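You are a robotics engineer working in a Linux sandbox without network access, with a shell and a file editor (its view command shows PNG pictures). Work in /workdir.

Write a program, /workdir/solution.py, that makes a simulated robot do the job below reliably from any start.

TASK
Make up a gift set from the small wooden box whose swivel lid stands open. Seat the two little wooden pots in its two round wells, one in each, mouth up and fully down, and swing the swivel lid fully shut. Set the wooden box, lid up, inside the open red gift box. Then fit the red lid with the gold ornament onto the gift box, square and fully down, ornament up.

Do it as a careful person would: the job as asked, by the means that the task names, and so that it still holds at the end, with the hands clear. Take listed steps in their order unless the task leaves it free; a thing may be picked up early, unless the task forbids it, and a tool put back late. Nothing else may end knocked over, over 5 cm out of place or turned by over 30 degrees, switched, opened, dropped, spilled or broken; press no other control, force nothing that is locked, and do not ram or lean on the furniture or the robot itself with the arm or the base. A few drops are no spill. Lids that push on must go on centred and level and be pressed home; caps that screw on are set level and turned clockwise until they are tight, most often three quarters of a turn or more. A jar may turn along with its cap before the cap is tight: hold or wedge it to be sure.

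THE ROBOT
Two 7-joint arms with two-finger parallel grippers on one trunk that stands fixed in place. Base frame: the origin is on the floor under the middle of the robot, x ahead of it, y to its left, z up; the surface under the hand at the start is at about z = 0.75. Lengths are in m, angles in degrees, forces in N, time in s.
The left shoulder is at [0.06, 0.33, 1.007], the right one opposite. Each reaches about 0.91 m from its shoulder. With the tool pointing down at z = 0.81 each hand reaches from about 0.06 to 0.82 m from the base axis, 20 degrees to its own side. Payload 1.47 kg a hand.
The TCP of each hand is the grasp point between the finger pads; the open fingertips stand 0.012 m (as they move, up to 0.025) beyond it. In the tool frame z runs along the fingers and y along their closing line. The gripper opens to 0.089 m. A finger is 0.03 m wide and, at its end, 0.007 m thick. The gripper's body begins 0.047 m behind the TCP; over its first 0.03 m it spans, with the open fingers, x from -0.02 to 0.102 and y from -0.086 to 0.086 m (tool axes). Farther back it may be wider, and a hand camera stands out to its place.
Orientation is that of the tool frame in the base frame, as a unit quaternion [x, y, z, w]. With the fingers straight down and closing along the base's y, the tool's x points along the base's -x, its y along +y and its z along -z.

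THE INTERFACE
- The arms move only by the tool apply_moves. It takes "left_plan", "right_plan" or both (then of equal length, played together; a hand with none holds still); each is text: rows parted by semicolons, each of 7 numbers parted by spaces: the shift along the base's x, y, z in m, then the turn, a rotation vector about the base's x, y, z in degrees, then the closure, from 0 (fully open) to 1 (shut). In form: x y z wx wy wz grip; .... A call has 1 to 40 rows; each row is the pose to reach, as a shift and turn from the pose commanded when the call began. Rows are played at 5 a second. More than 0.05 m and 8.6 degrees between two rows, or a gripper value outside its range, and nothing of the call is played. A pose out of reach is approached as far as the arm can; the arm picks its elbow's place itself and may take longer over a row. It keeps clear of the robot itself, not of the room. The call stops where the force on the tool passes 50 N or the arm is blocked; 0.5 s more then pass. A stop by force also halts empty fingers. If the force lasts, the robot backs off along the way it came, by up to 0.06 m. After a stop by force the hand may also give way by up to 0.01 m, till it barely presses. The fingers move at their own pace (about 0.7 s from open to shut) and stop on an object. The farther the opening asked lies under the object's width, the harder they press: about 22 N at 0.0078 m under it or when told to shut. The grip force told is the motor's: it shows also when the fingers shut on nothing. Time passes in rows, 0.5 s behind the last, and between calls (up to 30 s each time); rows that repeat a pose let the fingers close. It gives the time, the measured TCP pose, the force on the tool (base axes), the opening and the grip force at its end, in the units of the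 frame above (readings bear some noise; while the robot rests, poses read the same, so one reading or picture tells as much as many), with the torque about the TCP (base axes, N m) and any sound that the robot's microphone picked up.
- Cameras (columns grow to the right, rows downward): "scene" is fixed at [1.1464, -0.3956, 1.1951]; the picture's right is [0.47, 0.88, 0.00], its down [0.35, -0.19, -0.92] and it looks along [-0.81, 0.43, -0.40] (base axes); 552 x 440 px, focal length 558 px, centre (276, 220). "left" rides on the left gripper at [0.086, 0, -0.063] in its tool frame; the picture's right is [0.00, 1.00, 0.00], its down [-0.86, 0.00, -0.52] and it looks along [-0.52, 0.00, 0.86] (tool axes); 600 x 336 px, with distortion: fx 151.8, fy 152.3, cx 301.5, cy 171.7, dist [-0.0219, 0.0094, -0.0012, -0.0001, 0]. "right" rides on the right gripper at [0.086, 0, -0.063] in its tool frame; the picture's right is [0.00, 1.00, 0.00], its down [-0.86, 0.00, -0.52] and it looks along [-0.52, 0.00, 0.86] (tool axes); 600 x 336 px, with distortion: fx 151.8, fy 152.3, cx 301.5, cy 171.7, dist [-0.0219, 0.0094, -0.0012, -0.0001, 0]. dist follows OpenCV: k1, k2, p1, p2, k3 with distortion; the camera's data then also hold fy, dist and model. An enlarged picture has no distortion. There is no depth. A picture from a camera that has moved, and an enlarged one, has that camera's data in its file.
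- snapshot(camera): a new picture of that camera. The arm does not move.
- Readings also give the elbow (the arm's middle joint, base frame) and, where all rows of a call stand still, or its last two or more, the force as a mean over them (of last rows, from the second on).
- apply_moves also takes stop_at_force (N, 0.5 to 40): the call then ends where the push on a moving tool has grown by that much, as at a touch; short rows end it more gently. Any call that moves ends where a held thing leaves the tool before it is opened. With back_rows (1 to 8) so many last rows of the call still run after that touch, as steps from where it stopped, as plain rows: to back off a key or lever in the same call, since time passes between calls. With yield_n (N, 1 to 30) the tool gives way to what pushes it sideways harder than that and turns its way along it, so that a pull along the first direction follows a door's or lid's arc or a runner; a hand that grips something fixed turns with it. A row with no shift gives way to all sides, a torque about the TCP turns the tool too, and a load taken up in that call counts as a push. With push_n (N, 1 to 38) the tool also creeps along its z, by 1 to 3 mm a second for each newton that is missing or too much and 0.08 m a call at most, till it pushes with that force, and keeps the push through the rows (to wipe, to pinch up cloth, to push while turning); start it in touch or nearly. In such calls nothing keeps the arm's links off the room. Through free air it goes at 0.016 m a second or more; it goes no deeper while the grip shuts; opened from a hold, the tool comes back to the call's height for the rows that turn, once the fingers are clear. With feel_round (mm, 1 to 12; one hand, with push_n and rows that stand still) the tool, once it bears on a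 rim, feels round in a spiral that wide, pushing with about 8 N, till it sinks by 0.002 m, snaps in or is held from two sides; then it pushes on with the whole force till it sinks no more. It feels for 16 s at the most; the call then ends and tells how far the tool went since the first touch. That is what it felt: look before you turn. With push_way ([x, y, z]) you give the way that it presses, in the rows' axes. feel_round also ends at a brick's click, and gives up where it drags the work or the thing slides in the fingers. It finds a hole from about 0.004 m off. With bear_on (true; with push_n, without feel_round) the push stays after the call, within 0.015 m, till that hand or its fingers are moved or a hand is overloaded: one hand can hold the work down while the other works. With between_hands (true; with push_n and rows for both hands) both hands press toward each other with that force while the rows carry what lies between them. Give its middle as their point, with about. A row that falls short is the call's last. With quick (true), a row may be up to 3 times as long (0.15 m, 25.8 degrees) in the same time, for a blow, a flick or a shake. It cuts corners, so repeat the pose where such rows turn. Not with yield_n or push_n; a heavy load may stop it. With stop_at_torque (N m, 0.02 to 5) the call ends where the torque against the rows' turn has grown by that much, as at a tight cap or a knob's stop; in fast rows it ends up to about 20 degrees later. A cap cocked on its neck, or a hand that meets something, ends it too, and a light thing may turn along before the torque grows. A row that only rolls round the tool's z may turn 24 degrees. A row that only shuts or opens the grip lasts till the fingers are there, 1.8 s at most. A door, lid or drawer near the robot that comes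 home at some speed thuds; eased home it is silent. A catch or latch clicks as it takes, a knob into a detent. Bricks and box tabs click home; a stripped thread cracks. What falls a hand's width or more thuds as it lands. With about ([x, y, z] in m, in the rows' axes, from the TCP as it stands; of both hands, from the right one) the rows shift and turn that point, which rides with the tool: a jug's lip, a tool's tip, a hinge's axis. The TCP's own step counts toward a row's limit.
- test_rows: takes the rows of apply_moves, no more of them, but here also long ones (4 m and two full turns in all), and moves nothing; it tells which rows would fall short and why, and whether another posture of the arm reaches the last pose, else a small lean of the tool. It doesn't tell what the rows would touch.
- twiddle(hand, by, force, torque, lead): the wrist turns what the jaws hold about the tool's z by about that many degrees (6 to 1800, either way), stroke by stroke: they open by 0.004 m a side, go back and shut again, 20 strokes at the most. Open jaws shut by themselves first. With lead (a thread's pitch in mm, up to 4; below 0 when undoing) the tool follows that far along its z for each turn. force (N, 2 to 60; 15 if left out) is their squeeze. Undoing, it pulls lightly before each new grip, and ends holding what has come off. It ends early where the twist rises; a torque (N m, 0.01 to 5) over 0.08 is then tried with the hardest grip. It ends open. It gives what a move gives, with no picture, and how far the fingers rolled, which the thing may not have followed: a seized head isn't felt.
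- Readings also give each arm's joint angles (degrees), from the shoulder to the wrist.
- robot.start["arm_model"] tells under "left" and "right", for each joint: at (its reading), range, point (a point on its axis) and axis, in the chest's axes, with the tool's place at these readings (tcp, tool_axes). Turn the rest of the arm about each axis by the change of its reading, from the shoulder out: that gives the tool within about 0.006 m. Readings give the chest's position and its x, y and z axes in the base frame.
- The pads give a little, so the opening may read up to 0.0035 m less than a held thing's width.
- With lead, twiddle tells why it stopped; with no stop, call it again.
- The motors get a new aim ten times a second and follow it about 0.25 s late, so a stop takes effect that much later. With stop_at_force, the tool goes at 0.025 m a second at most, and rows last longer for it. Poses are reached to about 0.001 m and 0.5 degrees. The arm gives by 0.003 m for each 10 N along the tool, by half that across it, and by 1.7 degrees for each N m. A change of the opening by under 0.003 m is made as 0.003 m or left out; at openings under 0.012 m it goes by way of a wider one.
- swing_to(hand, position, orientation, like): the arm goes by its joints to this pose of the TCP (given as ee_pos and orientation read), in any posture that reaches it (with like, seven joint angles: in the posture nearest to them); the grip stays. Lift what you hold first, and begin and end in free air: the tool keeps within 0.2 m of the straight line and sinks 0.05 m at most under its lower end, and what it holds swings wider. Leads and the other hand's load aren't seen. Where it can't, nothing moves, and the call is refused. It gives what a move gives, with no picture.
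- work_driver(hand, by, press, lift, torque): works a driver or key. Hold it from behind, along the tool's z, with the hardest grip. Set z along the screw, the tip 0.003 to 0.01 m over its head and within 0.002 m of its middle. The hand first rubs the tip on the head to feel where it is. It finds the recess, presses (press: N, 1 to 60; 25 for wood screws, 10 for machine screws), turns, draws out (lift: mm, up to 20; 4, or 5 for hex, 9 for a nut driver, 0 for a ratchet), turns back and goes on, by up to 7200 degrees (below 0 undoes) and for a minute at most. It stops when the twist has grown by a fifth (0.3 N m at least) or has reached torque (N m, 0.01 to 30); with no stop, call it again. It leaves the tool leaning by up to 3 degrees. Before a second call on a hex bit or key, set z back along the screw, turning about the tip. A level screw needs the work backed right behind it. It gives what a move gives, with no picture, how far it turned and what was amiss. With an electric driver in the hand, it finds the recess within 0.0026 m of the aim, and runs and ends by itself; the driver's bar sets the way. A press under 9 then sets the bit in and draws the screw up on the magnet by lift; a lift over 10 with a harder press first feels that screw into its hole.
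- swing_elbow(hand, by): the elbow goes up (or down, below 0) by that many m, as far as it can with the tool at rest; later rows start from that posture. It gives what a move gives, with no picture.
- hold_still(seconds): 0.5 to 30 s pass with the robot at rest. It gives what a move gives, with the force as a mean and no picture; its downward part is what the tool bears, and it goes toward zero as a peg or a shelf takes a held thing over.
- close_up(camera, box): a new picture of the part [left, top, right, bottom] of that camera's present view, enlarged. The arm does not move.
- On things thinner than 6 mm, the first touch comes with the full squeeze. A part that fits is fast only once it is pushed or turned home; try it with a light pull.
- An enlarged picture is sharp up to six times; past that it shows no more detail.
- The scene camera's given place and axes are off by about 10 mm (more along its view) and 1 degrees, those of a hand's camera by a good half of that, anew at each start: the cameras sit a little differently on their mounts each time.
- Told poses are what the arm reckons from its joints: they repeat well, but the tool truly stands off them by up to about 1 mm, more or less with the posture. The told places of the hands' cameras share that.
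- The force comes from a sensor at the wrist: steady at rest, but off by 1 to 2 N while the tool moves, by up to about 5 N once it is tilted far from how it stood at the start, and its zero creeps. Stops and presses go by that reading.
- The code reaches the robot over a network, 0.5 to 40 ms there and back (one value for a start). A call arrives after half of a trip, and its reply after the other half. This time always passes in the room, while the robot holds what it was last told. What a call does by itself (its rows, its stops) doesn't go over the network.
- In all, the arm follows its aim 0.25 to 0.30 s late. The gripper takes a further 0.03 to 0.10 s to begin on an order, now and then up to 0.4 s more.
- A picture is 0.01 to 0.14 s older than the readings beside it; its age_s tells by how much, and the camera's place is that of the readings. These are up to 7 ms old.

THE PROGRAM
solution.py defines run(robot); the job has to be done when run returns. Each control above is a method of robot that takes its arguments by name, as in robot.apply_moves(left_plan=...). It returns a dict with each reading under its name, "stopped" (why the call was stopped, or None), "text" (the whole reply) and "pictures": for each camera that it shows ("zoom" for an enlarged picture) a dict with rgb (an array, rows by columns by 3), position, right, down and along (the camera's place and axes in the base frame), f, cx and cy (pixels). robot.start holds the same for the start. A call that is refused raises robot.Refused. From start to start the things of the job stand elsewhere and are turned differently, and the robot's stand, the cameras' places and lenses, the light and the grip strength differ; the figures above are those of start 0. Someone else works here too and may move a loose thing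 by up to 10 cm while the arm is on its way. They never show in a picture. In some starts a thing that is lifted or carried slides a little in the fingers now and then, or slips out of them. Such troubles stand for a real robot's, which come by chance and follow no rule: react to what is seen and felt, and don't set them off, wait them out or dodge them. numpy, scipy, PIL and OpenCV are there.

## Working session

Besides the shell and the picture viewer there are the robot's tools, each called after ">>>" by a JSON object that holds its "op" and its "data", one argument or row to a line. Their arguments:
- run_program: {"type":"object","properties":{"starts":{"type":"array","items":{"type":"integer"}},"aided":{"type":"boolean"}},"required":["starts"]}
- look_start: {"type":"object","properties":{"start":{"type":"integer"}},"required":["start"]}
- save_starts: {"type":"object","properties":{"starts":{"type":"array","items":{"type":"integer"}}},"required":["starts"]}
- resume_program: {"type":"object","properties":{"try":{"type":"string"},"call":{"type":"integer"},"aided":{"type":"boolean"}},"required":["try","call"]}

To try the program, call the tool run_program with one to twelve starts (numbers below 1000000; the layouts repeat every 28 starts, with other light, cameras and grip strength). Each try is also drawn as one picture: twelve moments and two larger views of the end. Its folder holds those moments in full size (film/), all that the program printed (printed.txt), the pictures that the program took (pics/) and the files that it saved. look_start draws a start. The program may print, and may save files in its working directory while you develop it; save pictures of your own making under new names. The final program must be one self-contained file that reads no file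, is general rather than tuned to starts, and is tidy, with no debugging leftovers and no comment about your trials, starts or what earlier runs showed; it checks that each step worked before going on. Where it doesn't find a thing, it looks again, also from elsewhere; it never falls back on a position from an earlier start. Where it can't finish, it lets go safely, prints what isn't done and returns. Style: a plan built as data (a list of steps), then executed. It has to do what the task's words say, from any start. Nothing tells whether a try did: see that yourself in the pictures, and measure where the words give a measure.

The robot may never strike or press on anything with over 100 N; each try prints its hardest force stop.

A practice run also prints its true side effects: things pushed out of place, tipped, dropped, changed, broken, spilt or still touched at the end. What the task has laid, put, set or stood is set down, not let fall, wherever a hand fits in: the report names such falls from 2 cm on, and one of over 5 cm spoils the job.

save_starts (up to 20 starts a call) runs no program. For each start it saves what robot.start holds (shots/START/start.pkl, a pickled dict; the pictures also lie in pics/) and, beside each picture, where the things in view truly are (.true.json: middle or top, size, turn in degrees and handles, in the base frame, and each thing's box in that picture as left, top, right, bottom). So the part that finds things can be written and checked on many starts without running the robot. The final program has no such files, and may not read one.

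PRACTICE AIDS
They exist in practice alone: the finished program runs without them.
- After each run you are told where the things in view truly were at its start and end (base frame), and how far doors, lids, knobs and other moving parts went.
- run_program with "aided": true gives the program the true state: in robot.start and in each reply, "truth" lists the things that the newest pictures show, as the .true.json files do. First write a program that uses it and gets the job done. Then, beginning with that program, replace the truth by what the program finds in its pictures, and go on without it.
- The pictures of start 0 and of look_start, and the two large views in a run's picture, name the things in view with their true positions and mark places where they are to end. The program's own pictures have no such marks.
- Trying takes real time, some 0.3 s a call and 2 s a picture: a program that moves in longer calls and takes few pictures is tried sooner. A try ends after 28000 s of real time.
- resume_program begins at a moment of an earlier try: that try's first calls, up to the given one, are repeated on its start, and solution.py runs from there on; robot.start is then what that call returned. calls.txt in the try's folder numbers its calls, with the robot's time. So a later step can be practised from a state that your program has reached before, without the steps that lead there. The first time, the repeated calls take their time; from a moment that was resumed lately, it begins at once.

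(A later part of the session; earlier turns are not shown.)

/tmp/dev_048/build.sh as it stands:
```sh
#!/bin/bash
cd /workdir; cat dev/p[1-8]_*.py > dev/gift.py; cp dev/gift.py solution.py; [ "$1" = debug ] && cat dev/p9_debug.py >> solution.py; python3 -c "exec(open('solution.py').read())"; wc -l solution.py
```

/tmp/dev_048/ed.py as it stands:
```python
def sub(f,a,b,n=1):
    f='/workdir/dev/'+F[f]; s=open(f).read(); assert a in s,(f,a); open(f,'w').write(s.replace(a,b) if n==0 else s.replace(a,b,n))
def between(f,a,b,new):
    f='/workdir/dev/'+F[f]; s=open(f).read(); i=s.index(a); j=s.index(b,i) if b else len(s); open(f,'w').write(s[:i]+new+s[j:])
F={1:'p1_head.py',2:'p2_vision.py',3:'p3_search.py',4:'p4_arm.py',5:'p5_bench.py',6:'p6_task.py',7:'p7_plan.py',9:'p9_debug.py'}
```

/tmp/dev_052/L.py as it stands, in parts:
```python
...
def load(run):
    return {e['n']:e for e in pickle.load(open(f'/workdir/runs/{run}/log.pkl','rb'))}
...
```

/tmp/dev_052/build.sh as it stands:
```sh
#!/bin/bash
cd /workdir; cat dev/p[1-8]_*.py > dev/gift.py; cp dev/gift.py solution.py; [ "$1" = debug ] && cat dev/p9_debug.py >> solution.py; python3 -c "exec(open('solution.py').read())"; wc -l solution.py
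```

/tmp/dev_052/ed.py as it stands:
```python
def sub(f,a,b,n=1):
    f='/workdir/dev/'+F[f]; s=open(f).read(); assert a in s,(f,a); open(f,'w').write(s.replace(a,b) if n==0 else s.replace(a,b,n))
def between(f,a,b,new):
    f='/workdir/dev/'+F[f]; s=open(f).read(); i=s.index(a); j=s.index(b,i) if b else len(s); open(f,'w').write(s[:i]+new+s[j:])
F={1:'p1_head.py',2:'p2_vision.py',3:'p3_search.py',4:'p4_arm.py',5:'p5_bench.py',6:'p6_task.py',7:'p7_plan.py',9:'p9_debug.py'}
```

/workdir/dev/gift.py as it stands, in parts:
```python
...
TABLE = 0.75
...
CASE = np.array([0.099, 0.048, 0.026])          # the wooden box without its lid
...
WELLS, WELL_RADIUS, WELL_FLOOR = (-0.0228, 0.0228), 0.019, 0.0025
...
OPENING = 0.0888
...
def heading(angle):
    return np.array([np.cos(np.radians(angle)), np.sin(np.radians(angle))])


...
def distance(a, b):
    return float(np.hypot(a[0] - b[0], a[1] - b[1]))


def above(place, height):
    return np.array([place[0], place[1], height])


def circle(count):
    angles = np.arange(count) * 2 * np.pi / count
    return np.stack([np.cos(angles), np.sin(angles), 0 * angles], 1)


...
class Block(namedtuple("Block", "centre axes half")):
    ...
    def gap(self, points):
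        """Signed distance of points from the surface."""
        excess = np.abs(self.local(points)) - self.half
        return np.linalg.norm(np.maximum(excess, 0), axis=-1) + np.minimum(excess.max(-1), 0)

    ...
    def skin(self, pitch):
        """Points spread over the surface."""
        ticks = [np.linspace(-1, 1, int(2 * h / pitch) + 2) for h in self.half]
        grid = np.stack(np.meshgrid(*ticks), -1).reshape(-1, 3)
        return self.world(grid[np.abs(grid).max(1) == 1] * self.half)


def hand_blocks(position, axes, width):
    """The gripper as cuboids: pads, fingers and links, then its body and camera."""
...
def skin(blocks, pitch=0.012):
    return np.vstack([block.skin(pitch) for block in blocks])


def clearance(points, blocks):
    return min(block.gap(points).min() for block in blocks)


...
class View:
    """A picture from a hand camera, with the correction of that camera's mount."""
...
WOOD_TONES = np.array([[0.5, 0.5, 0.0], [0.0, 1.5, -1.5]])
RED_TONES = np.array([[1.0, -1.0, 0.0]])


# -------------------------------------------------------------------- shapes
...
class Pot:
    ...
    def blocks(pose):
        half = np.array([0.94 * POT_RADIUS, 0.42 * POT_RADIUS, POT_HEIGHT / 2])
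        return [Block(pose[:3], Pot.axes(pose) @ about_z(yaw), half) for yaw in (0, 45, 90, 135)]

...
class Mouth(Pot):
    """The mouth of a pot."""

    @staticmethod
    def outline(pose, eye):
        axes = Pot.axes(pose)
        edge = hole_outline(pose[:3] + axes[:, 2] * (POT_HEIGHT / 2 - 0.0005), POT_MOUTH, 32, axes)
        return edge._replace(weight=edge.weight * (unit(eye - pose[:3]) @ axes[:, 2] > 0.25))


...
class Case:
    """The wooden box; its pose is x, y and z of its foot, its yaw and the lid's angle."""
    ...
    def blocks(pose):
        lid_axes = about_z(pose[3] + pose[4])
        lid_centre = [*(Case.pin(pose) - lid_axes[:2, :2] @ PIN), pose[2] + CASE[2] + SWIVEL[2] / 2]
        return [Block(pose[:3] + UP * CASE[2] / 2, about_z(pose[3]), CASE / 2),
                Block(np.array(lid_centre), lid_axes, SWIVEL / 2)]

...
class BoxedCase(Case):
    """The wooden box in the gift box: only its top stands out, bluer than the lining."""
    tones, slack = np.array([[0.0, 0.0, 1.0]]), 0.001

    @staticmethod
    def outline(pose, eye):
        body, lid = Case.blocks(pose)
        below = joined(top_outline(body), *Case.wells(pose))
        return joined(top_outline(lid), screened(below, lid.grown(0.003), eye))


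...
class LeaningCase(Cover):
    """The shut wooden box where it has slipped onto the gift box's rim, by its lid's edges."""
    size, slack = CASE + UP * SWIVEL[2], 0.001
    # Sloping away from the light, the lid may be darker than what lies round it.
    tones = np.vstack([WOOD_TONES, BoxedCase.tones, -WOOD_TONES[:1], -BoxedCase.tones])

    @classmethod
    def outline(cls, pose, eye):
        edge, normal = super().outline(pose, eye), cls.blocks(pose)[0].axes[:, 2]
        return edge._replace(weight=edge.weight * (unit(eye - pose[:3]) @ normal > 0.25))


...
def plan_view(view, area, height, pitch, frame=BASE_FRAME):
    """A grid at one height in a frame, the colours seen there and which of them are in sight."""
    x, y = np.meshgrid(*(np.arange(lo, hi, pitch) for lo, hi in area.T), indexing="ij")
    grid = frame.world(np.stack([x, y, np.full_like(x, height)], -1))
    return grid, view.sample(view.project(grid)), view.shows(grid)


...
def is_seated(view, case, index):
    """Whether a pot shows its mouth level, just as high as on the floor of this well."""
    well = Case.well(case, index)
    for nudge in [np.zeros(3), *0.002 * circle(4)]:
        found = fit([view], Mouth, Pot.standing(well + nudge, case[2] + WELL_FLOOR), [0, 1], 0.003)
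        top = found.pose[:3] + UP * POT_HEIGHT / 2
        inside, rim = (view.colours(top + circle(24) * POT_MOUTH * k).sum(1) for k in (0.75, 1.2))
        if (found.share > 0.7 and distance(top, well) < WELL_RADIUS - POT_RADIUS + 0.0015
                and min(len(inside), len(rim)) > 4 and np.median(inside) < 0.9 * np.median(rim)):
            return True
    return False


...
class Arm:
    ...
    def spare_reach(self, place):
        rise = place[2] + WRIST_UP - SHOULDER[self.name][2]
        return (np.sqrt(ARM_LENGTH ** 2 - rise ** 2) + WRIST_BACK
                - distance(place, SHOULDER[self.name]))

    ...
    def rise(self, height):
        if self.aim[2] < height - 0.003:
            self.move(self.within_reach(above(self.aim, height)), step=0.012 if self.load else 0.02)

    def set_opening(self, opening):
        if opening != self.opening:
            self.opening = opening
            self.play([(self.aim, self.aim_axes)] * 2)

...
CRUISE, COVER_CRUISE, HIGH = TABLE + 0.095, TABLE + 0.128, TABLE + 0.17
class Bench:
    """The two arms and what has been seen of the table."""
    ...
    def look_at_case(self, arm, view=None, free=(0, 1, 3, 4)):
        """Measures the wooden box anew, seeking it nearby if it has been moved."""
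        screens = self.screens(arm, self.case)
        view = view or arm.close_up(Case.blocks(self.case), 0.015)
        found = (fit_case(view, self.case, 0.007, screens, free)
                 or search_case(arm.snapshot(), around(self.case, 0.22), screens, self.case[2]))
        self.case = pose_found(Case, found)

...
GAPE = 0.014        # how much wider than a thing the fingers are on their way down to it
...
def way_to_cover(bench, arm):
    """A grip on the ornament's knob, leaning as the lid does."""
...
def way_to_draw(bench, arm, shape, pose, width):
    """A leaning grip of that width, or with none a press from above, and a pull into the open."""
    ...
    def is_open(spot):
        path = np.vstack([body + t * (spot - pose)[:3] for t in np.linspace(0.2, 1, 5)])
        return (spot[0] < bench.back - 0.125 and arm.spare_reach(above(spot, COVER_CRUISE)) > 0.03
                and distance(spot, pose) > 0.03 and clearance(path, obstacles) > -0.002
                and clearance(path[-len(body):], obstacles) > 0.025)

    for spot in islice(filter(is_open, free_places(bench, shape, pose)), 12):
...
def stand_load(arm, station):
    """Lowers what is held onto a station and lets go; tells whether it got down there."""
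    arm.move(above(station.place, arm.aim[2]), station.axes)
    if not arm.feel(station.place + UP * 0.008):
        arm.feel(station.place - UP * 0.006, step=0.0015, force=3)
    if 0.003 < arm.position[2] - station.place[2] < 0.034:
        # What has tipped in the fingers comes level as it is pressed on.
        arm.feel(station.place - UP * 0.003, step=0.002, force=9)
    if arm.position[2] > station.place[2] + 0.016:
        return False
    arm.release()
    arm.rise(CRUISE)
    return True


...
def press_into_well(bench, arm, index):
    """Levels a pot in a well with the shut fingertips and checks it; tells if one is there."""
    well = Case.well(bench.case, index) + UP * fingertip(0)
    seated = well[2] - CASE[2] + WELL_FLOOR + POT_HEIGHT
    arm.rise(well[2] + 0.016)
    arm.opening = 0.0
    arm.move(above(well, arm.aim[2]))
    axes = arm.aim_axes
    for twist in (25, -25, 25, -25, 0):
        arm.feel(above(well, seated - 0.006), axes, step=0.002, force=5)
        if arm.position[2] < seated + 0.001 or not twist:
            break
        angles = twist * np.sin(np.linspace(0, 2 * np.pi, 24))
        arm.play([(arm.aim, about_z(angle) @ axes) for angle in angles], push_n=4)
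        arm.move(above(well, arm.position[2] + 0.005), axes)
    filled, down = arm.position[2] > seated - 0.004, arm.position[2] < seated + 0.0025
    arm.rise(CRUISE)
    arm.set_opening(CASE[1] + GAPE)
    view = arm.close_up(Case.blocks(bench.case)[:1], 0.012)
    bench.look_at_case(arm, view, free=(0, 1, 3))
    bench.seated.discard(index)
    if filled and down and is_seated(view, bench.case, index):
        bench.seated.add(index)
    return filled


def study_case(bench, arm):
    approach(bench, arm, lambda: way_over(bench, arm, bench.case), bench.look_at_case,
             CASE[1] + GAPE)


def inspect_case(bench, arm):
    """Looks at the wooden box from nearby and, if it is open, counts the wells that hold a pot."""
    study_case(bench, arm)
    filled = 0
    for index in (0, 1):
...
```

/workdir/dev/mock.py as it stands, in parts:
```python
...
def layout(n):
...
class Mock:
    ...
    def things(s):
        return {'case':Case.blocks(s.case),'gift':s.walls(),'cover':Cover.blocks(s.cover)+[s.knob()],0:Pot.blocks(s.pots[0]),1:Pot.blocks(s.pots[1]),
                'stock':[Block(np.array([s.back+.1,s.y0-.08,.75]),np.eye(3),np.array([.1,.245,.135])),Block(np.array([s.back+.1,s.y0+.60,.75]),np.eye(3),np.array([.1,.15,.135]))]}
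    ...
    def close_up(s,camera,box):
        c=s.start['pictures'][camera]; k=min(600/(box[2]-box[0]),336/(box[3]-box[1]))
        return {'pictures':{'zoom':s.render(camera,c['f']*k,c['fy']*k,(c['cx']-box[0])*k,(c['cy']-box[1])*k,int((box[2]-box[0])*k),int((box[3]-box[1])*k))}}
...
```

```bash
cd /workdir; python3 - <<'E'
import sys; sys.path.insert(0,'dev')
from ed import *
sub(5,"""        path = np.vstack([body + t * (spot - pose)[:3] for t in np.linspace(0.2, 1, 5)])
        return (spot[0] < bench.back - 0.125 and arm.spare_reach(above(spot, COVER_CRUISE)) > 0.03
                and distance(spot, pose) > 0.03 and clearance(path, obstacles) > -0.002
                and clearance(path[-len(body):], obstacles) > 0.025)
""","""        # A thing may begin inside the stock's cuboid, where the stock has a gap.
        path = np.vstack([body + t * (spot - pose)[:3] for t in np.linspace(0.2, 1, 5)])
        return (spot[0] < bench.back - 0.125 and arm.spare_reach(above(spot, COVER_CRUISE)) > 0.03
                and distance(spot, pose) > 0.03 and clearance(path[-len(body):], obstacles) > 0.025
                and all(block.gap(path).min() > block.gap(body).min(initial=0) - 0.002
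                        for block in obstacles))
""")
sub(2,"RED_TONES = np.array([[1.0, -1.0, 0.0]])\n","RED_TONES = np.array([[1.0, -1.0, 0.0]])\nBLUE_TONES = np.array([[0.0, 0.0, 1.0]])\n")
sub(2,'''    """The mouth of a pot."""
''','''    """The mouth of a pot; in a glare, wood keeps its shading longest in the blue."""
    tones = BLUE_TONES
''')
sub(2,"tones, slack = np.array([[0.0, 0.0, 1.0]]), 0.001","tones, slack = BLUE_TONES, 0.001")
sub(2,"np.vstack([WOOD_TONES, BoxedCase.tones, -WOOD_TONES[:1], -BoxedCase.tones])","np.vstack([WOOD_TONES, BLUE_TONES, -WOOD_TONES[:1], -BLUE_TONES])")
sub(3,"*0.002 * circle(4)]","*0.002 * circle(6)]")
sub(3,"case[2] + WELL_FLOOR), [0, 1], 0.003)","case[2] + WELL_FLOOR), [0, 1], 0.002)")
sub(3,"if (found.share > 0.7 and distance(top, well)","if (found.share > 0.65 and distance(top, well)")
between(6,"""    arm.rise(CRUISE)
    arm.set_opening(CASE[1] + GAPE)
    view = arm.close_up(Case.blocks(bench.case)[:1], 0.012)""","def study_case",'''    bench.seated.discard(index)
    for height in (CRUISE, HIGH):
        arm.rise(height)
        arm.set_opening(CASE[1] + GAPE)
        view = arm.close_up(Case.blocks(bench.case)[:1], 0.012)
        bench.look_at_case(arm, view, free=(0, 1, 3))
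        if not (filled and down):
            break
        if is_seated(view, bench.case, index):
            bench.seated.add(index)
            break
    return filled


''')
E
dev/build.sh debug; cat > dev/plan_cover.py <<'E'
import sys; sys.path.insert(0,'/workdir/dev')
import mock; from gift import *
from multiprocessing import Pool
def f(n):
    out=[]; m=mock.Mock(n); c0=m.cover.copy(); r=np.random.default_rng(n); C=Counter()
    for i in range(40):
        m.cover=c0+np.array([*heading(i*9)*r.uniform(.08,.1),0,r.uniform(-45,45),0,0]); T=m.things()
        if clearance(skin(T['cover']),T['gift']+T['stock'])<.002 or m.cover[0]<m.front+.02 or m.cover[1]>m.gift[1]+.43: continue
        b=Bench(m); b.gift=m.gift; b.case=np.array([*m.gift[:2],.754,90,0]); b.cover=m.cover; b.front,b.back=m.front,m.back-.005
        k='grip' if way_to_cover(b,b.left) else 'drag' if way_to_draw(b,b.left,Cover,b.cover,0) else 'right' if way_to_cover(b,b.right) or way_to_draw(b,b.right,Cover,b.cover,0) else 'none'
        C[k]+=1
        if k in('none','right'): out.append((k,np.round(m.cover[[0,1,3]],3).tolist()))
    return n,dict(C),out
for r in Pool(2).map(f,range(28),1):
    if len(r[1])>1: print(*r)
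E
time python3 dev/plan_cover.py
```

```text
2101 solution.py
0 {'drag': 7, 'grip': 22} []
5 {'drag': 3, 'grip': 12} []
24 {'drag': 6, 'grip': 34} []
real	0m2.802s
user	0m3.768s
sys	0m0.207s
```

>>> {"op": "save_starts", "data": {
  "starts": [1000,1001,1002,1003,1004,1005,1006,1007,1008,1009,1010,1011,1012,1013,1014,1015,1016,1017,1018,1019]
}}

```text
shots/1000: start.pkl, pics/000_scene.true.json, pics/000_right.true.json, pics/000_left.true.json
shots/1001: start.pkl, pics/000_scene.true.json, pics/000_right.true.json, pics/000_left.true.json
shots/1002: start.pkl, pics/000_scene.true.json, pics/000_right.true.json, pics/000_left.true.json
shots/1003: start.pkl, pics/000_scene.true.json, pics/000_right.true.json, pics/000_left.true.json
shots/1004: start.pkl, pics/000_scene.true.json, pics/000_right.true.json, pics/000_left.true.json
shots/1005: start.pkl, pics/000_scene.true.json, pics/000_right.true.json, pics/000_left.true.json
shots/1006: start.pkl, pics/000_scene.true.json, pics/000_right.true.json, pics/000_left.true.json
shots/1007: start.pkl, pics/000_scene.true.json, pics/000_right.true.json, pics/000_left.true.json
shots/1008: start.pkl, pics/000_scene.true.json, pics/000_right.true.json, pics/000_left.true.json
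shots/1009: start.pkl, pics/000_scene.true.json, pics/000_right.true.json, pics/000_left.true.json
shots/1010: start.pkl, pics/000_scene.true.json, pics/000_right.true.json, pics/000_left.true.json
shots/1011: start.pkl, pics/000_scene.true.json, pics/000_right.true.json, pics/000_left.true.json
shots/1012: start.pkl, pics/000_scene.true.json, pics/000_right.true.json, pics/000_left.true.json
shots/1013: start.pkl, pics/000_scene.true.json, pics/000_right.true.json, pics/000_left.true.json
shots/1014: start.pkl, pics/000_scene.true.json, pics/000_right.true.json, pics/000_left.true.json
shots/1015: start.pkl, pics/000_scene.true.json, pics/000_right.true.json, pics/000_left.true.json
shots/1016: start.pkl, pics/000_scene.true.json, pics/000_right.true.json, pics/000_left.true.json
shots/1017: start.pkl, pics/000_scene.true.json, pics/000_right.true.json, pics/000_left.true.json
shots/1018: start.pkl, pics/000_scene.true.json, pics/000_right.true.json, pics/000_left.true.json
shots/1019: start.pkl, pics/000_scene.true.json, pics/000_right.true.json, pics/000_left.true.json
```

>>> {"op": "save_starts", "data": {
  "starts": [1020,1021,1022,1023,1024,1025,1026,1027,1028,1029,1030,1031,1032,1033,1034,1035,1036,1037,1038,115]
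}}

```text
shots/1020: start.pkl, pics/000_scene.true.json, pics/000_right.true.json, pics/000_left.true.json
shots/1021: start.pkl, pics/000_scene.true.json, pics/000_right.true.json, pics/000_left.true.json
shots/1022: start.pkl, pics/000_scene.true.json, pics/000_right.true.json, pics/000_left.true.json
shots/1023: start.pkl, pics/000_scene.true.json, pics/000_right.true.json, pics/000_left.true.json
shots/1024: start.pkl, pics/000_scene.true.json, pics/000_right.true.json, pics/000_left.true.json
shots/1025: start.pkl, pics/000_scene.true.json, pics/000_right.true.json, pics/000_left.true.json
shots/1026: start.pkl, pics/000_scene.true.json, pics/000_right.true.json, pics/000_left.true.json
shots/1027: start.pkl, pics/000_scene.true.json, pics/000_right.true.json, pics/000_left.true.json
shots/1028: start.pkl, pics/000_scene.true.json, pics/000_right.true.json, pics/000_left.true.json
shots/1029: start.pkl, pics/000_scene.true.json, pics/000_right.true.json, pics/000_left.true.json
shots/1030: start.pkl, pics/000_scene.true.json, pics/000_right.true.json, pics/000_left.true.json
shots/1031: start.pkl, pics/000_scene.true.json, pics/000_right.true.json, pics/000_left.true.json
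shots/1032: start.pkl, pics/000_scene.true.json, pics/000_right.true.json, pics/000_left.true.json
shots/1033: start.pkl, pics/000_scene.true.json, pics/000_right.true.json, pics/000_left.true.json
shots/1034: start.pkl, pics/000_scene.true.json, pics/000_right.true.json, pics/000_left.true.json
shots/1035: start.pkl, pics/000_scene.true.json, pics/000_right.true.json, pics/000_left.true.json
shots/1036: start.pkl, pics/000_scene.true.json, pics/000_right.true.json, pics/000_left.true.json
shots/1037: start.pkl, pics/000_scene.true.json, pics/000_right.true.json, pics/000_left.true.json
shots/1038: start.pkl, pics/000_scene.true.json, pics/000_right.true.json, pics/000_left.true.json
shots/115: start.pkl, pics/000_scene.true.json, pics/000_right.true.json, pics/000_left.true.json
```

>>> {"op": "save_starts", "data": {
  "starts": [1040,1041,1042,1043,1044,1045,1046,1047,1048,1049,1050,1051,1052,1053,1054,1055,1056,1057,1058,1059]
}}

```text
shots/1040: start.pkl, pics/000_scene.true.json, pics/000_right.true.json, pics/000_left.true.json
shots/1041: start.pkl, pics/000_scene.true.json, pics/000_right.true.json, pics/000_left.true.json
shots/1042: start.pkl, pics/000_scene.true.json, pics/000_right.true.json, pics/000_left.true.json
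shots/1043: start.pkl, pics/000_scene.true.json, pics/000_right.true.json, pics/000_left.true.json
shots/1044: start.pkl, pics/000_scene.true.json, pics/000_right.true.json, pics/000_left.true.json
shots/1045: start.pkl, pics/000_scene.true.json, pics/000_right.true.json, pics/000_left.true.json
shots/1046: start.pkl, pics/000_scene.true.json, pics/000_right.true.json, pics/000_left.true.json
shots/1047: start.pkl, pics/000_scene.true.json, pics/000_right.true.json, pics/000_left.true.json
shots/1048: start.pkl, pics/000_scene.true.json, pics/000_right.true.json, pics/000_left.true.json
shots/1049: start.pkl, pics/000_scene.true.json, pics/000_right.true.json, pics/000_left.true.json
shots/1050: start.pkl, pics/000_scene.true.json, pics/000_right.true.json, pics/000_left.true.json
shots/1051: start.pkl, pics/000_scene.true.json, pics/000_right.true.json, pics/000_left.true.json
shots/1052: start.pkl, pics/000_scene.true.json, pics/000_right.true.json, pics/000_left.true.json
shots/1053: start.pkl, pics/000_scene.true.json, pics/000_right.true.json, pics/000_left.true.json
shots/1054: start.pkl, pics/000_scene.true.json, pics/000_right.true.json, pics/000_left.true.json
shots/1055: start.pkl, pics/000_scene.true.json, pics/000_right.true.json, pics/000_left.true.json
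shots/1056: start.pkl, pics/000_scene.true.json, pics/000_right.true.json, pics/000_left.true.json
shots/1057: start.pkl, pics/000_scene.true.json, pics/000_right.true.json, pics/000_left.true.json
shots/1058: start.pkl, pics/000_scene.true.json, pics/000_right.true.json, pics/000_left.true.json
shots/1059: start.pkl, pics/000_scene.true.json, pics/000_right.true.json, pics/000_left.true.json
```

>>> {"op": "save_starts", "data": {
  "starts": [1060,1061,1062,1063,1064,1065,1066,1067,1068,1069,1070,1071,1072,1073,1074,1075,1076,1077,1078,1079]
}}

```text
shots/1060: start.pkl, pics/000_scene.true.json, pics/000_right.true.json, pics/000_left.true.json
shots/1061: start.pkl, pics/000_scene.true.json, pics/000_right.true.json, pics/000_left.true.json
shots/1062: start.pkl, pics/000_scene.true.json, pics/000_right.true.json, pics/000_left.true.json
shots/1063: start.pkl, pics/000_scene.true.json, pics/000_right.true.json, pics/000_left.true.json
shots/1064: start.pkl, pics/000_scene.true.json, pics/000_right.true.json, pics/000_left.true.json
shots/1065: start.pkl, pics/000_scene.true.json, pics/000_right.true.json, pics/000_left.true.json
shots/1066: start.pkl, pics/000_scene.true.json, pics/000_right.true.json, pics/000_left.true.json
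shots/1067: start.pkl, pics/000_scene.true.json, pics/000_right.true.json, pics/000_left.true.json
shots/1068: start.pkl, pics/000_scene.true.json, pics/000_right.true.json, pics/000_left.true.json
shots/1069: start.pkl, pics/000_scene.true.json, pics/000_right.true.json, pics/000_left.true.json
shots/1070: start.pkl, pics/000_scene.true.json, pics/000_right.true.json, pics/000_left.true.json
shots/1071: start.pkl, pics/000_scene.true.json, pics/000_right.true.json, pics/000_left.true.json
shots/1072: start.pkl, pics/000_scene.true.json, pics/000_right.true.json, pics/000_left.true.json
shots/1073: start.pkl, pics/000_scene.true.json, pics/000_right.true.json, pics/000_left.true.json
shots/1074: start.pkl, pics/000_scene.true.json, pics/000_right.true.json, pics/000_left.true.json
shots/1075: start.pkl, pics/000_scene.true.json, pics/000_right.true.json, pics/000_left.true.json
shots/1076: start.pkl, pics/000_scene.true.json, pics/000_right.true.json, pics/000_left.true.json
shots/1077: start.pkl, pics/000_scene.true.json, pics/000_right.true.json, pics/000_left.true.json
shots/1078: start.pkl, pics/000_scene.true.json, pics/000_right.true.json, pics/000_left.true.json
shots/1079: start.pkl, pics/000_scene.true.json, pics/000_right.true.json, pics/000_left.true.json
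```

```bash
cd /workdir; cat > dev/light.py <<'E'
import sys,glob,os,json; sys.path.insert(0,'/workdir/dev')
from L import *
import mock
R=[]
for d in sorted(glob.glob('/workdir/shots/*'),key=lambda d:int(d.split('/')[-1])):
    n=int(d.split('/')[-1]); s=pickle.load(open(d+'/start.pkl','rb')); g=mock.layout(n)[1]
    for h in ('right','left'):
        v=View(s['pictures'][h],np.zeros(6),hand_blocks(np.array(s[h+'_ee_pos']),Rotation.from_quat(s[h+'_orientation']).as_matrix(),OPENING)[:6])
        grid,rgb,sh=plan_view(v,np.array([[g[0]-.18,g[1]-.55],[g[0]+.02,g[1]+.4]]),TABLE,.005)
        if sh.sum()<300: continue
        c=np.median(rgb[sh],0); im=np.asarray(s['pictures'][h]['rgb'],np.float32).mean(2)
        noise=np.median(np.abs(cv2.Laplacian(im,-1)))/np.median(im)
        gm=lambda x:np.percentile(np.hypot(*np.gradient(x)),99.5); sharp=gm(cv2.GaussianBlur(im,(0,0),.5))/gm(cv2.GaussianBlur(im,(0,0),2))
        R.append((n,h[0],c[1],c[0]/c[1],c[2]/c[1],noise,sharp))
for i,k in enumerate(('green','r/g','b/g','noise','sharp'),2):
    R.sort(key=lambda r:r[i]); f=lambda r:'%d%s:%.3g'%(r[0],r[1],r[i])
    print(k,*map(f,R[:6]),'...',f(R[len(R)//2]),'...',*map(f,R[-7:]))
print([r for r in R if r[0]==115])
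E
python3 dev/light.py
```

```text
green 1053l:71.6 13l:72.4 12l:81.9 17l:82.7 7l:84.2 20r:84.2 ... 1009l:113 ... 1006r:149 1016r:157 19r:158 1062r:164 1079r:165 1013r:185 115r:216
r/g 1018l:0.999 1077r:1.03 9r:1.04 39l:1.04 1r:1.04 1004r:1.04 ... 12r:1.15 ... 1032l:1.28 25r:1.28 1038l:1.28 30l:1.28 1065r:1.29 25l:1.3 1049l:1.31
b/g 1032l:0.76 1000l:0.765 30r:0.766 25r:0.769 25l:0.77 1005r:0.781 ... 18r:0.852 ... 1r:0.919 1056l:0.921 1012l:0.922 1053r:0.923 1053l:0.932 9r:0.945 1077r:0.959
noise 115r:0.0122 11l:0.017 115l:0.0175 1073l:0.018 1072r:0.0184 1006l:0.0188 ... 6r:0.035 ... 3r:0.064 15l:0.0645 1005l:0.0672 1049l:0.0687 1063l:0.0696 1031r:0.076 20r:0.0815
sharp 1040r:1.64 1022r:1.67 1078r:1.68 1047r:1.69 1051r:1.7 29l:1.7 ... 17r:2.07 ... 1038r:2.5 7r:2.5 17l:2.51 1035l:2.53 21r:2.54 1008r:2.55 1063l:2.59
[(115, 'l', np.float32(136.82631), np.float32(1.1473315), np.float32(0.86767447), np.float32(0.017543927), np.float32(1.6966288)), (115, 'r', np.float32(215.5068), np.float32(1.1446265), np.float32(0.8738149), np.float32(0.012152672), np.float32(2.0922475))]
```

>>> {"op": "run_program", "data": {
  "starts": [115,112,1013,1053,1079,1077,1065,1049,1031,1040],
  "aided": true
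}}

```text
start 115: the program ran to its end; ended at 377 s after 214 calls; force stops 0; side effects: none; picture: runs/058_start115/film.png
truly, at the start (base frame, m): wooden pot middle [0.557, -0.217, 0.758], turned 87.0 degrees; pin end well top [0.658, -0.198, 0.752], turned -51.0 degrees; wooden pot middle [0.447, 0.125, 0.758], turned 27.0 degrees; free end well top [0.686, -0.234, 0.752], turned -51.0 degrees; swivel lid middle [0.628, -0.144, 0.78], turned to 120.0 degrees (shut 0.0, open 135.0); filled wooden box middle [0.672, -0.216, 0.763], turned -51.0 degrees; red gift box top [0.62, 0.08, 0.753], turned 90.0 degrees; red gift box lid middle [0.523, 0.308, 0.777], turned -85.0 degrees; red gift box middle [0.62, 0.08, 0.77], turned 90.0 degrees; wrapped parcel middle [0.816, -0.237, 0.868], turned 93.0 degrees
truly, at the end (base frame, m): pin end well top [0.62, 0.104, 0.756], turned -90.0 degrees; free end well top [0.62, 0.059, 0.756], turned -90.0 degrees; swivel lid middle [0.62, 0.082, 0.784], turned to 0.2 degrees (shut 0.0, open 135.0); filled wooden box middle [0.62, 0.082, 0.767], turned -90.0 degrees; red gift box top [0.62, 0.08, 0.753], turned 90.0 degrees; red gift box lid middle [0.62, 0.08, 0.783], turned -90.0 degrees; cut sheet of wrapping foil middle [0.53, -0.7, 0.75], its own corners [[0.624, -0.775, 0.751], [0.616, -0.615, 0.751], [0.436, -0.625, 0.75], [0.445, -0.784, 0.75]], 100% lying open
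truly, parts that move: swivel lid turns from 0 (shut) to 135 (open) degrees: 120 at the start, -0 to 121.3 on the way, 0.2 at the end; swivel lid turns from 0 (shut) to 135 (open) degrees: 120 at the start, 120 to 120 on the way, 120 at the end; swivel lid turns from 0 (shut) to 135 (open) degrees: 0 at the start, 0 to 0 on the way, 0 at the end; swivel lid turns from 0 (shut) to 135 (open) degrees: -0 at the start, -0 to -0 on the way, -0 at the end
seat a pot in the well by the pin: the right hand cannot get at the wooden box
fit the red lid on the gift box: the fingers did not close on the red lid
The gift set is made up.
cpu 71

start 112: the program ran to its end; ended at 216 s after 145 calls; force stops 0; side effects: none; picture: runs/058_start112/film.png
truly, at the start (base frame, m): wooden pot middle [0.471, -0.08, 0.758], turned 67.0 degrees; pin end well top [0.557, -0.254, 0.752], turned 66.0 degrees; wooden pot middle [0.593, -0.143, 0.758], turned 8.0 degrees; free end well top [0.575, -0.212, 0.752], turned 66.0 degrees; swivel lid middle [0.523, -0.306, 0.78], turned to 120.0 degrees (shut 0.0, open 135.0); filled wooden box middle [0.566, -0.233, 0.763], turned 66.0 degrees; red gift box top [0.62, -0.02, 0.753], turned 90.0 degrees; red gift box lid middle [0.651, 0.239, 0.777], turned 45.0 degrees; wrapped parcel middle [0.816, -0.337, 0.868], turned 93.0 degrees; wrapped parcel middle [0.815, -0.338, 0.834], turned 93.0 degrees; wrapped parcel middle [0.813, -0.338, 0.801], turned 92.0 degrees; wrapped parcel middle [0.81, -0.234, 0.834], turned 92.0 degrees; red gift box middle [0.62, -0.02, 0.77], turned 90.0 degrees; wrapped parcel middle [0.809, -0.233, 0.801], turned 91.0 degrees; wrapped parcel middle [0.811, -0.338, 0.767], turned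 93.0 degrees; wrapped parcel middle [0.807, -0.233, 0.767], turned 92.0 degrees
truly, at the end (base frame, m): pin end well top [0.62, -0.042, 0.756], turned 90.0 degrees; free end well top [0.62, 0.004, 0.756], turned 90.0 degrees; swivel lid middle [0.62, -0.019, 0.784], turned to 0.0 degrees (shut 0.0, open 135.0); filled wooden box middle [0.62, -0.019, 0.767], turned 90.0 degrees; red gift box top [0.62, -0.02, 0.753], turned 90.0 degrees; red gift box lid middle [0.619, -0.02, 0.783], turned 90.0 degrees; cut sheet of wrapping foil middle [0.53, -0.8, 0.75], its own corners [[0.624, -0.875, 0.751], [0.616, -0.715, 0.751], [0.436, -0.725, 0.75], [0.445, -0.884, 0.75]], 100% lying open
truly, parts that move: swivel lid turns from 0 (shut) to 135 (open) degrees: 120 at the start, -0 to 120 on the way, 0 at the end; swivel lid turns from 0 (shut) to 135 (open) degrees: 120 at the start, 120 to 120 on the way, 120 at the end; swivel lid turns from 0 (shut) to 135 (open) degrees: 0 at the start, 0 to 0 on the way, 0 at the end
fit the red lid on the gift box: the fingers did not close on the red lid
The gift set is made up.
cpu 25

start 1013: the program ran to its end; ended at 274 s after 178 calls; force stops 0; side effects: none; picture: runs/058_start1013/film.png
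truly, at the start (base frame, m): wooden pot middle [0.53, -0.279, 0.758], turned 114.0 degrees; pin end well top [0.677, -0.206, 0.752], turned -74.0 degrees; wooden pot middle [0.619, -0.366, 0.758], turned -7.0 degrees; free end well top [0.689, -0.25, 0.752], turned -74.0 degrees; swivel lid middle [0.669, -0.145, 0.78], turned to 120.0 degrees (shut 0.0, open 135.0); filled wooden box middle [0.683, -0.228, 0.763], turned -74.0 degrees; red gift box top [0.62, 0.03, 0.753], turned 90.0 degrees; red gift box lid middle [0.666, 0.224, 0.777], turned -178.0 degrees; red gift box middle [0.62, 0.03, 0.77], turned 90.0 degrees; wrapped parcel middle [0.816, -0.288, 0.868], turned 93.0 degrees; wrapped parcel middle [0.815, -0.288, 0.834], turned 93.0 degrees; wrapped parcel middle [0.813, -0.288, 0.801], turned 92.0 degrees; wrapped parcel middle [0.811, -0.288, 0.767], turned 93.0 degrees; cut sheet of wrapping foil middle [0.53, -0.75, 0.75], its own corners [[0.624, -0.825, 0.751], [0.616, -0.665, 0.751], [0.436, -0.675, 0.75], [0.444, -0.835, 0.75]], 100% lying open; swivel lid middle [0.873, -0.53, 0.866], turned to 0.0 degrees (shut 0.0, open 135.0); wrapped parcel middle [0.809, -0.184, 0.834], turned 92.0 degrees
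truly, at the end (base frame, m): pin end well top [0.621, 0.053, 0.756], turned -90.0 degrees; free end well top [0.621, 0.008, 0.756], turned -90.0 degrees; swivel lid middle [0.621, 0.031, 0.784], turned to 0.0 degrees (shut 0.0, open 135.0); filled wooden box middle [0.621, 0.031, 0.767], turned -90.0 degrees; red gift box top [0.62, 0.03, 0.753], turned 90.0 degrees; red gift box lid middle [0.621, 0.03, 0.783], turned -90.0 degrees; cut sheet of wrapping foil middle [0.53, -0.75, 0.75], its own corners [[0.624, -0.825, 0.751], [0.616, -0.665, 0.751], [0.436, -0.675, 0.75], [0.444, -0.835, 0.75]], 100% lying open
truly, parts that move: swivel lid turns from 0 (shut) to 135 (open) degrees: 120 at the start, 120 to 120 on the way, 120 at the end; swivel lid turns from 0 (shut) to 135 (open) degrees: 0 at the start, 0 to 0 on the way, 0 at the end; swivel lid turns from 0 (shut) to 135 (open) degrees: 120 at the start, -0 to 120 on the way, 0 at the end
fit the red lid on the gift box: the gift box is not where it was
The gift set is made up.
cpu 28

start 1053: the program ran to its end; ended at 205 s after 132 calls; force stops 0; side effects: none; picture: runs/058_start1053/film.png
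truly, at the start (base frame, m): wooden pot middle [0.439, -0.024, 0.758], turned 77.0 degrees; pin end well top [0.528, -0.387, 0.752], turned 8.0 degrees; wooden pot middle [0.448, -0.132, 0.758], turned -94.0 degrees; free end well top [0.573, -0.381, 0.752], turned 8.0 degrees; swivel lid middle [0.466, -0.386, 0.78], turned to 120.0 degrees (shut 0.0, open 135.0); filled wooden box middle [0.55, -0.384, 0.763], turned 8.0 degrees; red gift box top [0.57, 0.03, 0.753], turned 90.0 degrees; red gift box lid middle [0.558, 0.379, 0.777], turned 36.0 degrees; red gift box middle [0.57, 0.03, 0.77], turned 90.0 degrees; wrapped parcel middle [0.756, -0.081, 0.834], turned 92.0 degrees; wrapped parcel middle [0.76, 0.035, 0.801], turned 91.0 degrees; wrapped parcel middle [0.766, -0.287, 0.868], turned 93.0 degrees; wrapped parcel middle [0.756, -0.08, 0.801], turned 92.0 degrees; wrapped parcel middle [0.765, -0.288, 0.834], turned 93.0 degrees; wrapped parcel middle [0.763, 0.142, 0.801], turned 89.0 degrees; wrapped parcel middle [0.76, 0.033, 0.767], turned 90.0 degrees
truly, at the end (base frame, m): pin end well top [0.57, 0.008, 0.756], turned 90.0 degrees; free end well top [0.57, 0.053, 0.756], turned 90.0 degrees; swivel lid middle [0.57, 0.03, 0.784], turned to 0.0 degrees (shut 0.0, open 135.0); filled wooden box middle [0.57, 0.03, 0.767], turned 90.0 degrees; red gift box top [0.57, 0.03, 0.753], turned 90.0 degrees; red gift box lid middle [0.57, 0.03, 0.783], turned 90.0 degrees; cut sheet of wrapping foil middle [0.48, -0.75, 0.75], its own corners [[0.574, -0.825, 0.751], [0.566, -0.665, 0.751], [0.386, -0.675, 0.75], [0.395, -0.834, 0.75]], 100% lying open
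truly, parts that move: swivel lid turns from 0 (shut) to 135 (open) degrees: 120 at the start, -0 to 120.1 on the way, 0 at the end; swivel lid turns from 0 (shut) to 135 (open) degrees: 120 at the start, 120 to 120 on the way, 120 at the end; swivel lid turns from 0 (shut) to 135 (open) degrees: 0 at the start, 0 to 0 on the way, 0 at the end
The gift set is made up.
cpu 23

start 1079: the program ran to its end; ended at 219 s after 146 calls; force stops 0; side effects: none; picture: runs/058_start1079/film.png
truly, at the start (base frame, m): wooden pot middle [0.661, -0.486, 0.758], turned -163.0 degrees; pin end well top [0.61, -0.204, 0.752], turned 92.0 degrees; wooden pot middle [0.523, -0.335, 0.758], turned 135.0 degrees; free end well top [0.608, -0.158, 0.752], turned 92.0 degrees; swivel lid middle [0.602, -0.265, 0.78], turned to 120.0 degrees (shut 0.0, open 135.0); filled wooden box middle [0.609, -0.181, 0.763], turned 92.0 degrees; red gift box top [0.67, -0.02, 0.753], turned 90.0 degrees; red gift box lid middle [0.605, 0.239, 0.777], turned -125.0 degrees; red gift box middle [0.67, -0.02, 0.77], turned 90.0 degrees; cut sheet of wrapping foil middle [0.58, -0.8, 0.75], its own corners [[0.674, -0.875, 0.751], [0.666, -0.715, 0.751], [0.486, -0.725, 0.75], [0.495, -0.884, 0.75]], 100% lying open
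truly, at the end (base frame, m): pin end well top [0.67, -0.041, 0.756], turned 90.0 degrees; free end well top [0.669, 0.004, 0.756], turned 90.0 degrees; swivel lid middle [0.67, -0.019, 0.784], turned to 0.0 degrees (shut 0.0, open 135.0); filled wooden box middle [0.67, -0.019, 0.767], turned 90.0 degrees; red gift box top [0.67, -0.02, 0.753], turned 90.0 degrees; red gift box lid middle [0.669, -0.02, 0.783], turned -90.0 degrees
truly, parts that move: swivel lid turns from 0 (shut) to 135 (open) degrees: 120 at the start, -0 to 120 on the way, 0 at the end; swivel lid turns from 0 (shut) to 135 (open) degrees: 120 at the start, 120 to 120 on the way, 120 at the end; swivel lid turns from 0 (shut) to 135 (open) degrees: 0 at the start, 0 to 0 on the way, 0 at the end
fit the red lid on the gift box: the fingers did not close on the red lid
The gift set is made up.
cpu 26

start 1077: the program ran to its end; ended at 235 s after 153 calls; force stops 0; side effects: none; picture: runs/058_start1077/film.png
truly, at the start (base frame, m): wooden pot middle [0.552, -0.395, 0.758], turned 123.0 degrees; pin end well top [0.583, -0.333, 0.752], turned 2.0 degrees; wooden pot middle [0.486, -0.332, 0.758], turned -29.0 degrees; free end well top [0.629, -0.332, 0.752], turned 2.0 degrees; swivel lid middle [0.522, -0.325, 0.78], turned to 120.0 degrees (shut 0.0, open 135.0); filled wooden box middle [0.606, -0.333, 0.763], turned 2.0 degrees; red gift box top [0.57, -0.02, 0.753], turned 90.0 degrees; red gift box lid middle [0.541, 0.245, 0.777], turned 127.0 degrees; red gift box middle [0.57, -0.02, 0.77], turned 90.0 degrees; wrapped parcel middle [0.76, -0.015, 0.801], turned 91.0 degrees; wrapped parcel middle [0.756, -0.131, 0.834], turned 92.0 degrees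; wrapped parcel middle [0.763, 0.092, 0.801], turned 89.0 degrees; wrapped parcel middle [0.756, -0.13, 0.801], turned 92.0 degrees; wrapped parcel middle [0.76, -0.017, 0.767], turned 90.0 degrees; wrapped parcel middle [0.761, 0.09, 0.767], turned 89.0 degrees; wrapped parcel middle [0.766, -0.337, 0.868], turned 93.0 degrees
truly, at the end (base frame, m): pin end well top [0.57, -0.043, 0.756], turned 90.0 degrees; free end well top [0.57, 0.003, 0.756], turned 90.0 degrees; swivel lid middle [0.57, -0.02, 0.784], turned to 0.0 degrees (shut 0.0, open 135.0); filled wooden box middle [0.57, -0.02, 0.767], turned 90.0 degrees; red gift box top [0.57, -0.02, 0.753], turned 90.0 degrees; red gift box lid middle [0.569, -0.02, 0.783], turned 90.0 degrees; cut sheet of wrapping foil middle [0.48, -0.8, 0.75], its own corners [[0.574, -0.875, 0.751], [0.566, -0.715, 0.751], [0.386, -0.725, 0.75], [0.395, -0.884, 0.75]], 100% lying open
truly, parts that move: swivel lid turns from 0 (shut) to 135 (open) degrees: 120 at the start, -0 to 120 on the way, 0 at the end; swivel lid turns from 0 (shut) to 135 (open) degrees: 120 at the start, 120 to 120 on the way, 120 at the end; swivel lid turns from 0 (shut) to 135 (open) degrees: 0 at the start, 0 to 0 on the way, 0 at the end
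The gift set is made up.
cpu 26

start 1065: the program ran to its end; ended at 237 s after 155 calls; force stops 0; side effects: none; picture: runs/058_start1065/film.png
truly, at the start (base frame, m): wooden pot middle [0.512, -0.313, 0.758], turned -160.0 degrees; pin end well top [0.49, -0.234, 0.752], turned 149.0 degrees; wooden pot middle [0.592, -0.335, 0.758], turned -48.0 degrees; free end well top [0.451, -0.21, 0.752], turned 149.0 degrees; swivel lid middle [0.537, -0.274, 0.78], turned to 120.0 degrees (shut 0.0, open 135.0); filled wooden box middle [0.47, -0.222, 0.763], turned 149.0 degrees; red gift box top [0.62, 0.03, 0.753], turned 90.0 degrees; red gift box lid middle [0.547, 0.37, 0.777], turned -122.0 degrees; red gift box middle [0.62, 0.03, 0.77], turned 90.0 degrees; wrapped parcel middle [0.81, 0.035, 0.801], turned 91.0 degrees; wrapped parcel middle [0.806, -0.081, 0.834], turned 92.0 degrees; wrapped parcel middle [0.816, -0.287, 0.868], turned 93.0 degrees; wrapped parcel middle [0.813, 0.142, 0.801], turned 89.0 degrees; wrapped parcel middle [0.806, -0.08, 0.801], turned 92.0 degrees; wrapped parcel middle [0.81, 0.033, 0.767], turned 90.0 degrees; wrapped parcel middle [0.815, -0.288, 0.834], turned 93.0 degrees
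truly, at the end (base frame, m): pin end well top [0.62, 0.054, 0.756], turned -90.0 degrees; free end well top [0.62, 0.008, 0.756], turned -90.0 degrees; swivel lid middle [0.62, 0.031, 0.784], turned to 0.1 degrees (shut 0.0, open 135.0); filled wooden box middle [0.62, 0.031, 0.767], turned -90.0 degrees; red gift box top [0.62, 0.03, 0.753], turned 90.0 degrees; red gift box lid middle [0.619, 0.03, 0.783], turned -90.0 degrees; cut sheet of wrapping foil middle [0.53, -0.75, 0.75], its own corners [[0.624, -0.825, 0.751], [0.616, -0.665, 0.751], [0.436, -0.675, 0.75], [0.445, -0.834, 0.75]], 100% lying open
truly, parts that move: swivel lid turns from 0 (shut) to 135 (open) degrees: 120 at the start, -0 to 120 on the way, 0.1 at the end; swivel lid turns from 0 (shut) to 135 (open) degrees: 120 at the start, 120 to 120 on the way, 120 at the end; swivel lid turns from 0 (shut) to 135 (open) degrees: 0 at the start, 0 to 0 on the way, 0 at the end; swivel lid turns from 0 (shut) to 135 (open) degrees: 120 at the start, 120 to 120 on the way, 120 at the end
The gift set is made up.
cpu 25

start 1049: the program ran to its end; ended at 234 s after 153 calls; force stops 0; side effects: none; picture: runs/058_start1049/film.png
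truly, at the start (base frame, m): wooden pot middle [0.552, -0.395, 0.758], turned 123.0 degrees; pin end well top [0.583, -0.334, 0.752], turned 2.0 degrees; wooden pot middle [0.486, -0.332, 0.758], turned -29.0 degrees; free end well top [0.629, -0.332, 0.752], turned 2.0 degrees; swivel lid middle [0.522, -0.325, 0.78], turned to 120.0 degrees (shut 0.0, open 135.0); filled wooden box middle [0.606, -0.333, 0.763], turned 2.0 degrees; red gift box top [0.57, -0.02, 0.753], turned 90.0 degrees; red gift box lid middle [0.541, 0.245, 0.777], turned 127.0 degrees; red gift box middle [0.57, -0.02, 0.77], turned 90.0 degrees; wrapped parcel middle [0.76, -0.016, 0.801], turned 90.0 degrees; wrapped parcel middle [0.763, 0.092, 0.801], turned 89.0 degrees; wrapped parcel middle [0.756, -0.131, 0.834], turned 92.0 degrees; wrapped parcel middle [0.76, -0.017, 0.767], turned 90.0 degrees; wrapped parcel middle [0.762, 0.09, 0.767], turned 89.0 degrees; wrapped parcel middle [0.755, -0.13, 0.801], turned 92.0 degrees; wrapped parcel middle [0.814, -0.02, 0.801], turned 90.0 degrees
truly, at the end (base frame, m): pin end well top [0.569, -0.041, 0.756], turned 90.0 degrees; free end well top [0.569, 0.005, 0.756], turned 90.0 degrees; swivel lid middle [0.569, -0.018, 0.784], turned to 0.1 degrees (shut 0.0, open 135.0); filled wooden box middle [0.569, -0.018, 0.767], turned 90.0 degrees; red gift box top [0.57, -0.02, 0.753], turned 90.0 degrees; red gift box lid middle [0.57, -0.02, 0.783], turned 90.0 degrees; cut sheet of wrapping foil middle [0.48, -0.8, 0.75], its own corners [[0.574, -0.875, 0.751], [0.566, -0.715, 0.751], [0.386, -0.725, 0.75], [0.394, -0.885, 0.75]], 100% lying open
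truly, parts that move: swivel lid turns from 0 (shut) to 135 (open) degrees: 120 at the start, -0 to 120 on the way, 0.1 at the end
The gift set is made up.
cpu 25

start 1031: the program ran to its end; ended at 205 s after 133 calls; force stops 0; side effects: none; picture: runs/058_start1031/film.png
truly, at the start (base frame, m): wooden pot middle [0.479, -0.021, 0.758], turned -4.0 degrees; pin end well top [0.478, -0.323, 0.752], turned 35.0 degrees; wooden pot middle [0.52, -0.159, 0.758], turned -33.0 degrees; free end well top [0.516, -0.297, 0.752], turned 35.0 degrees; swivel lid middle [0.423, -0.35, 0.78], turned to 120.0 degrees (shut 0.0, open 135.0); filled wooden box middle [0.497, -0.31, 0.763], turned 35.0 degrees; red gift box top [0.62, 0.03, 0.753], turned 90.0 degrees; red gift box lid middle [0.549, 0.36, 0.777], turned 84.0 degrees; red gift box middle [0.62, 0.03, 0.77], turned 90.0 degrees
truly, at the end (base frame, m): pin end well top [0.619, 0.009, 0.756], turned 90.0 degrees; free end well top [0.619, 0.054, 0.756], turned 90.0 degrees; swivel lid middle [0.619, 0.032, 0.784], turned to 0.1 degrees (shut 0.0, open 135.0); filled wooden box middle [0.619, 0.032, 0.767], turned 90.0 degrees; red gift box top [0.62, 0.03, 0.753], turned 90.0 degrees; red gift box lid middle [0.621, 0.03, 0.783], turned 90.0 degrees; cut sheet of wrapping foil middle [0.53, -0.75, 0.75], its own corners [[0.624, -0.825, 0.751], [0.616, -0.665, 0.751], [0.436, -0.675, 0.75], [0.445, -0.834, 0.75]], 100% lying open
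truly, parts that move: swivel lid turns from 0 (shut) to 135 (open) degrees: 120 at the start, -0 to 120.6 on the way, 0.1 at the end; swivel lid turns from 0 (shut) to 135 (open) degrees: 120 at the start, 120 to 120 on the way, 120 at the end; swivel lid turns from 0 (shut) to 135 (open) degrees: 0 at the start, 0 to 0 on the way, 0 at the end
The gift set is made up.
cpu 24

start 1040: the program ran to its end; ended at 226 s after 150 calls; force stops 0; side effects: none; picture: runs/058_start1040/film.png
truly, at the start (base frame, m): wooden pot middle [0.591, -0.366, 0.758], turned 20.0 degrees; pin end well top [0.631, -0.176, 0.752], turned -96.0 degrees; wooden pot middle [0.454, -0.099, 0.758], turned 176.0 degrees; free end well top [0.627, -0.221, 0.752], turned -96.0 degrees; swivel lid middle [0.648, -0.116, 0.78], turned to 120.0 degrees (shut 0.0, open 135.0); filled wooden box middle [0.629, -0.199, 0.763], turned -96.0 degrees; red gift box top [0.57, 0.03, 0.753], turned 90.0 degrees; red gift box lid middle [0.537, 0.375, 0.777], turned -112.0 degrees; red gift box middle [0.57, 0.03, 0.77], turned 90.0 degrees; wrapped parcel middle [0.766, -0.287, 0.868], turned 93.0 degrees; wrapped parcel middle [0.76, -0.184, 0.834], turned 92.0 degrees; wrapped parcel middle [0.765, -0.288, 0.834], turned 93.0 degrees; wrapped parcel middle [0.759, -0.183, 0.801], turned 91.0 degrees; wrapped parcel middle [0.756, -0.081, 0.834], turned 92.0 degrees; wrapped parcel middle [0.763, -0.288, 0.801], turned 92.0 degrees
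truly, at the end (base frame, m): pin end well top [0.57, 0.054, 0.756], turned -90.0 degrees; free end well top [0.57, 0.008, 0.756], turned -90.0 degrees; swivel lid middle [0.57, 0.031, 0.784], turned to 0.0 degrees (shut 0.0, open 135.0); filled wooden box middle [0.57, 0.031, 0.767], turned -90.0 degrees; red gift box top [0.571, 0.03, 0.753], turned 90.0 degrees; red gift box lid middle [0.571, 0.03, 0.783], turned -90.0 degrees; cut sheet of wrapping foil middle [0.48, -0.75, 0.75], its own corners [[0.574, -0.825, 0.751], [0.566, -0.665, 0.751], [0.386, -0.675, 0.75], [0.395, -0.834, 0.75]], 100% lying open
truly, parts that move: swivel lid turns from 0 (shut) to 135 (open) degrees: 120 at the start, -0 to 120 on the way, 0 at the end; swivel lid turns from 0 (shut) to 135 (open) degrees: 120 at the start, 120 to 120 on the way, 120 at the end; swivel lid turns from 0 (shut) to 135 (open) degrees: 0 at the start, 0 to 0 on the way, 0 at the end
The gift set is made up.
cpu 24
```

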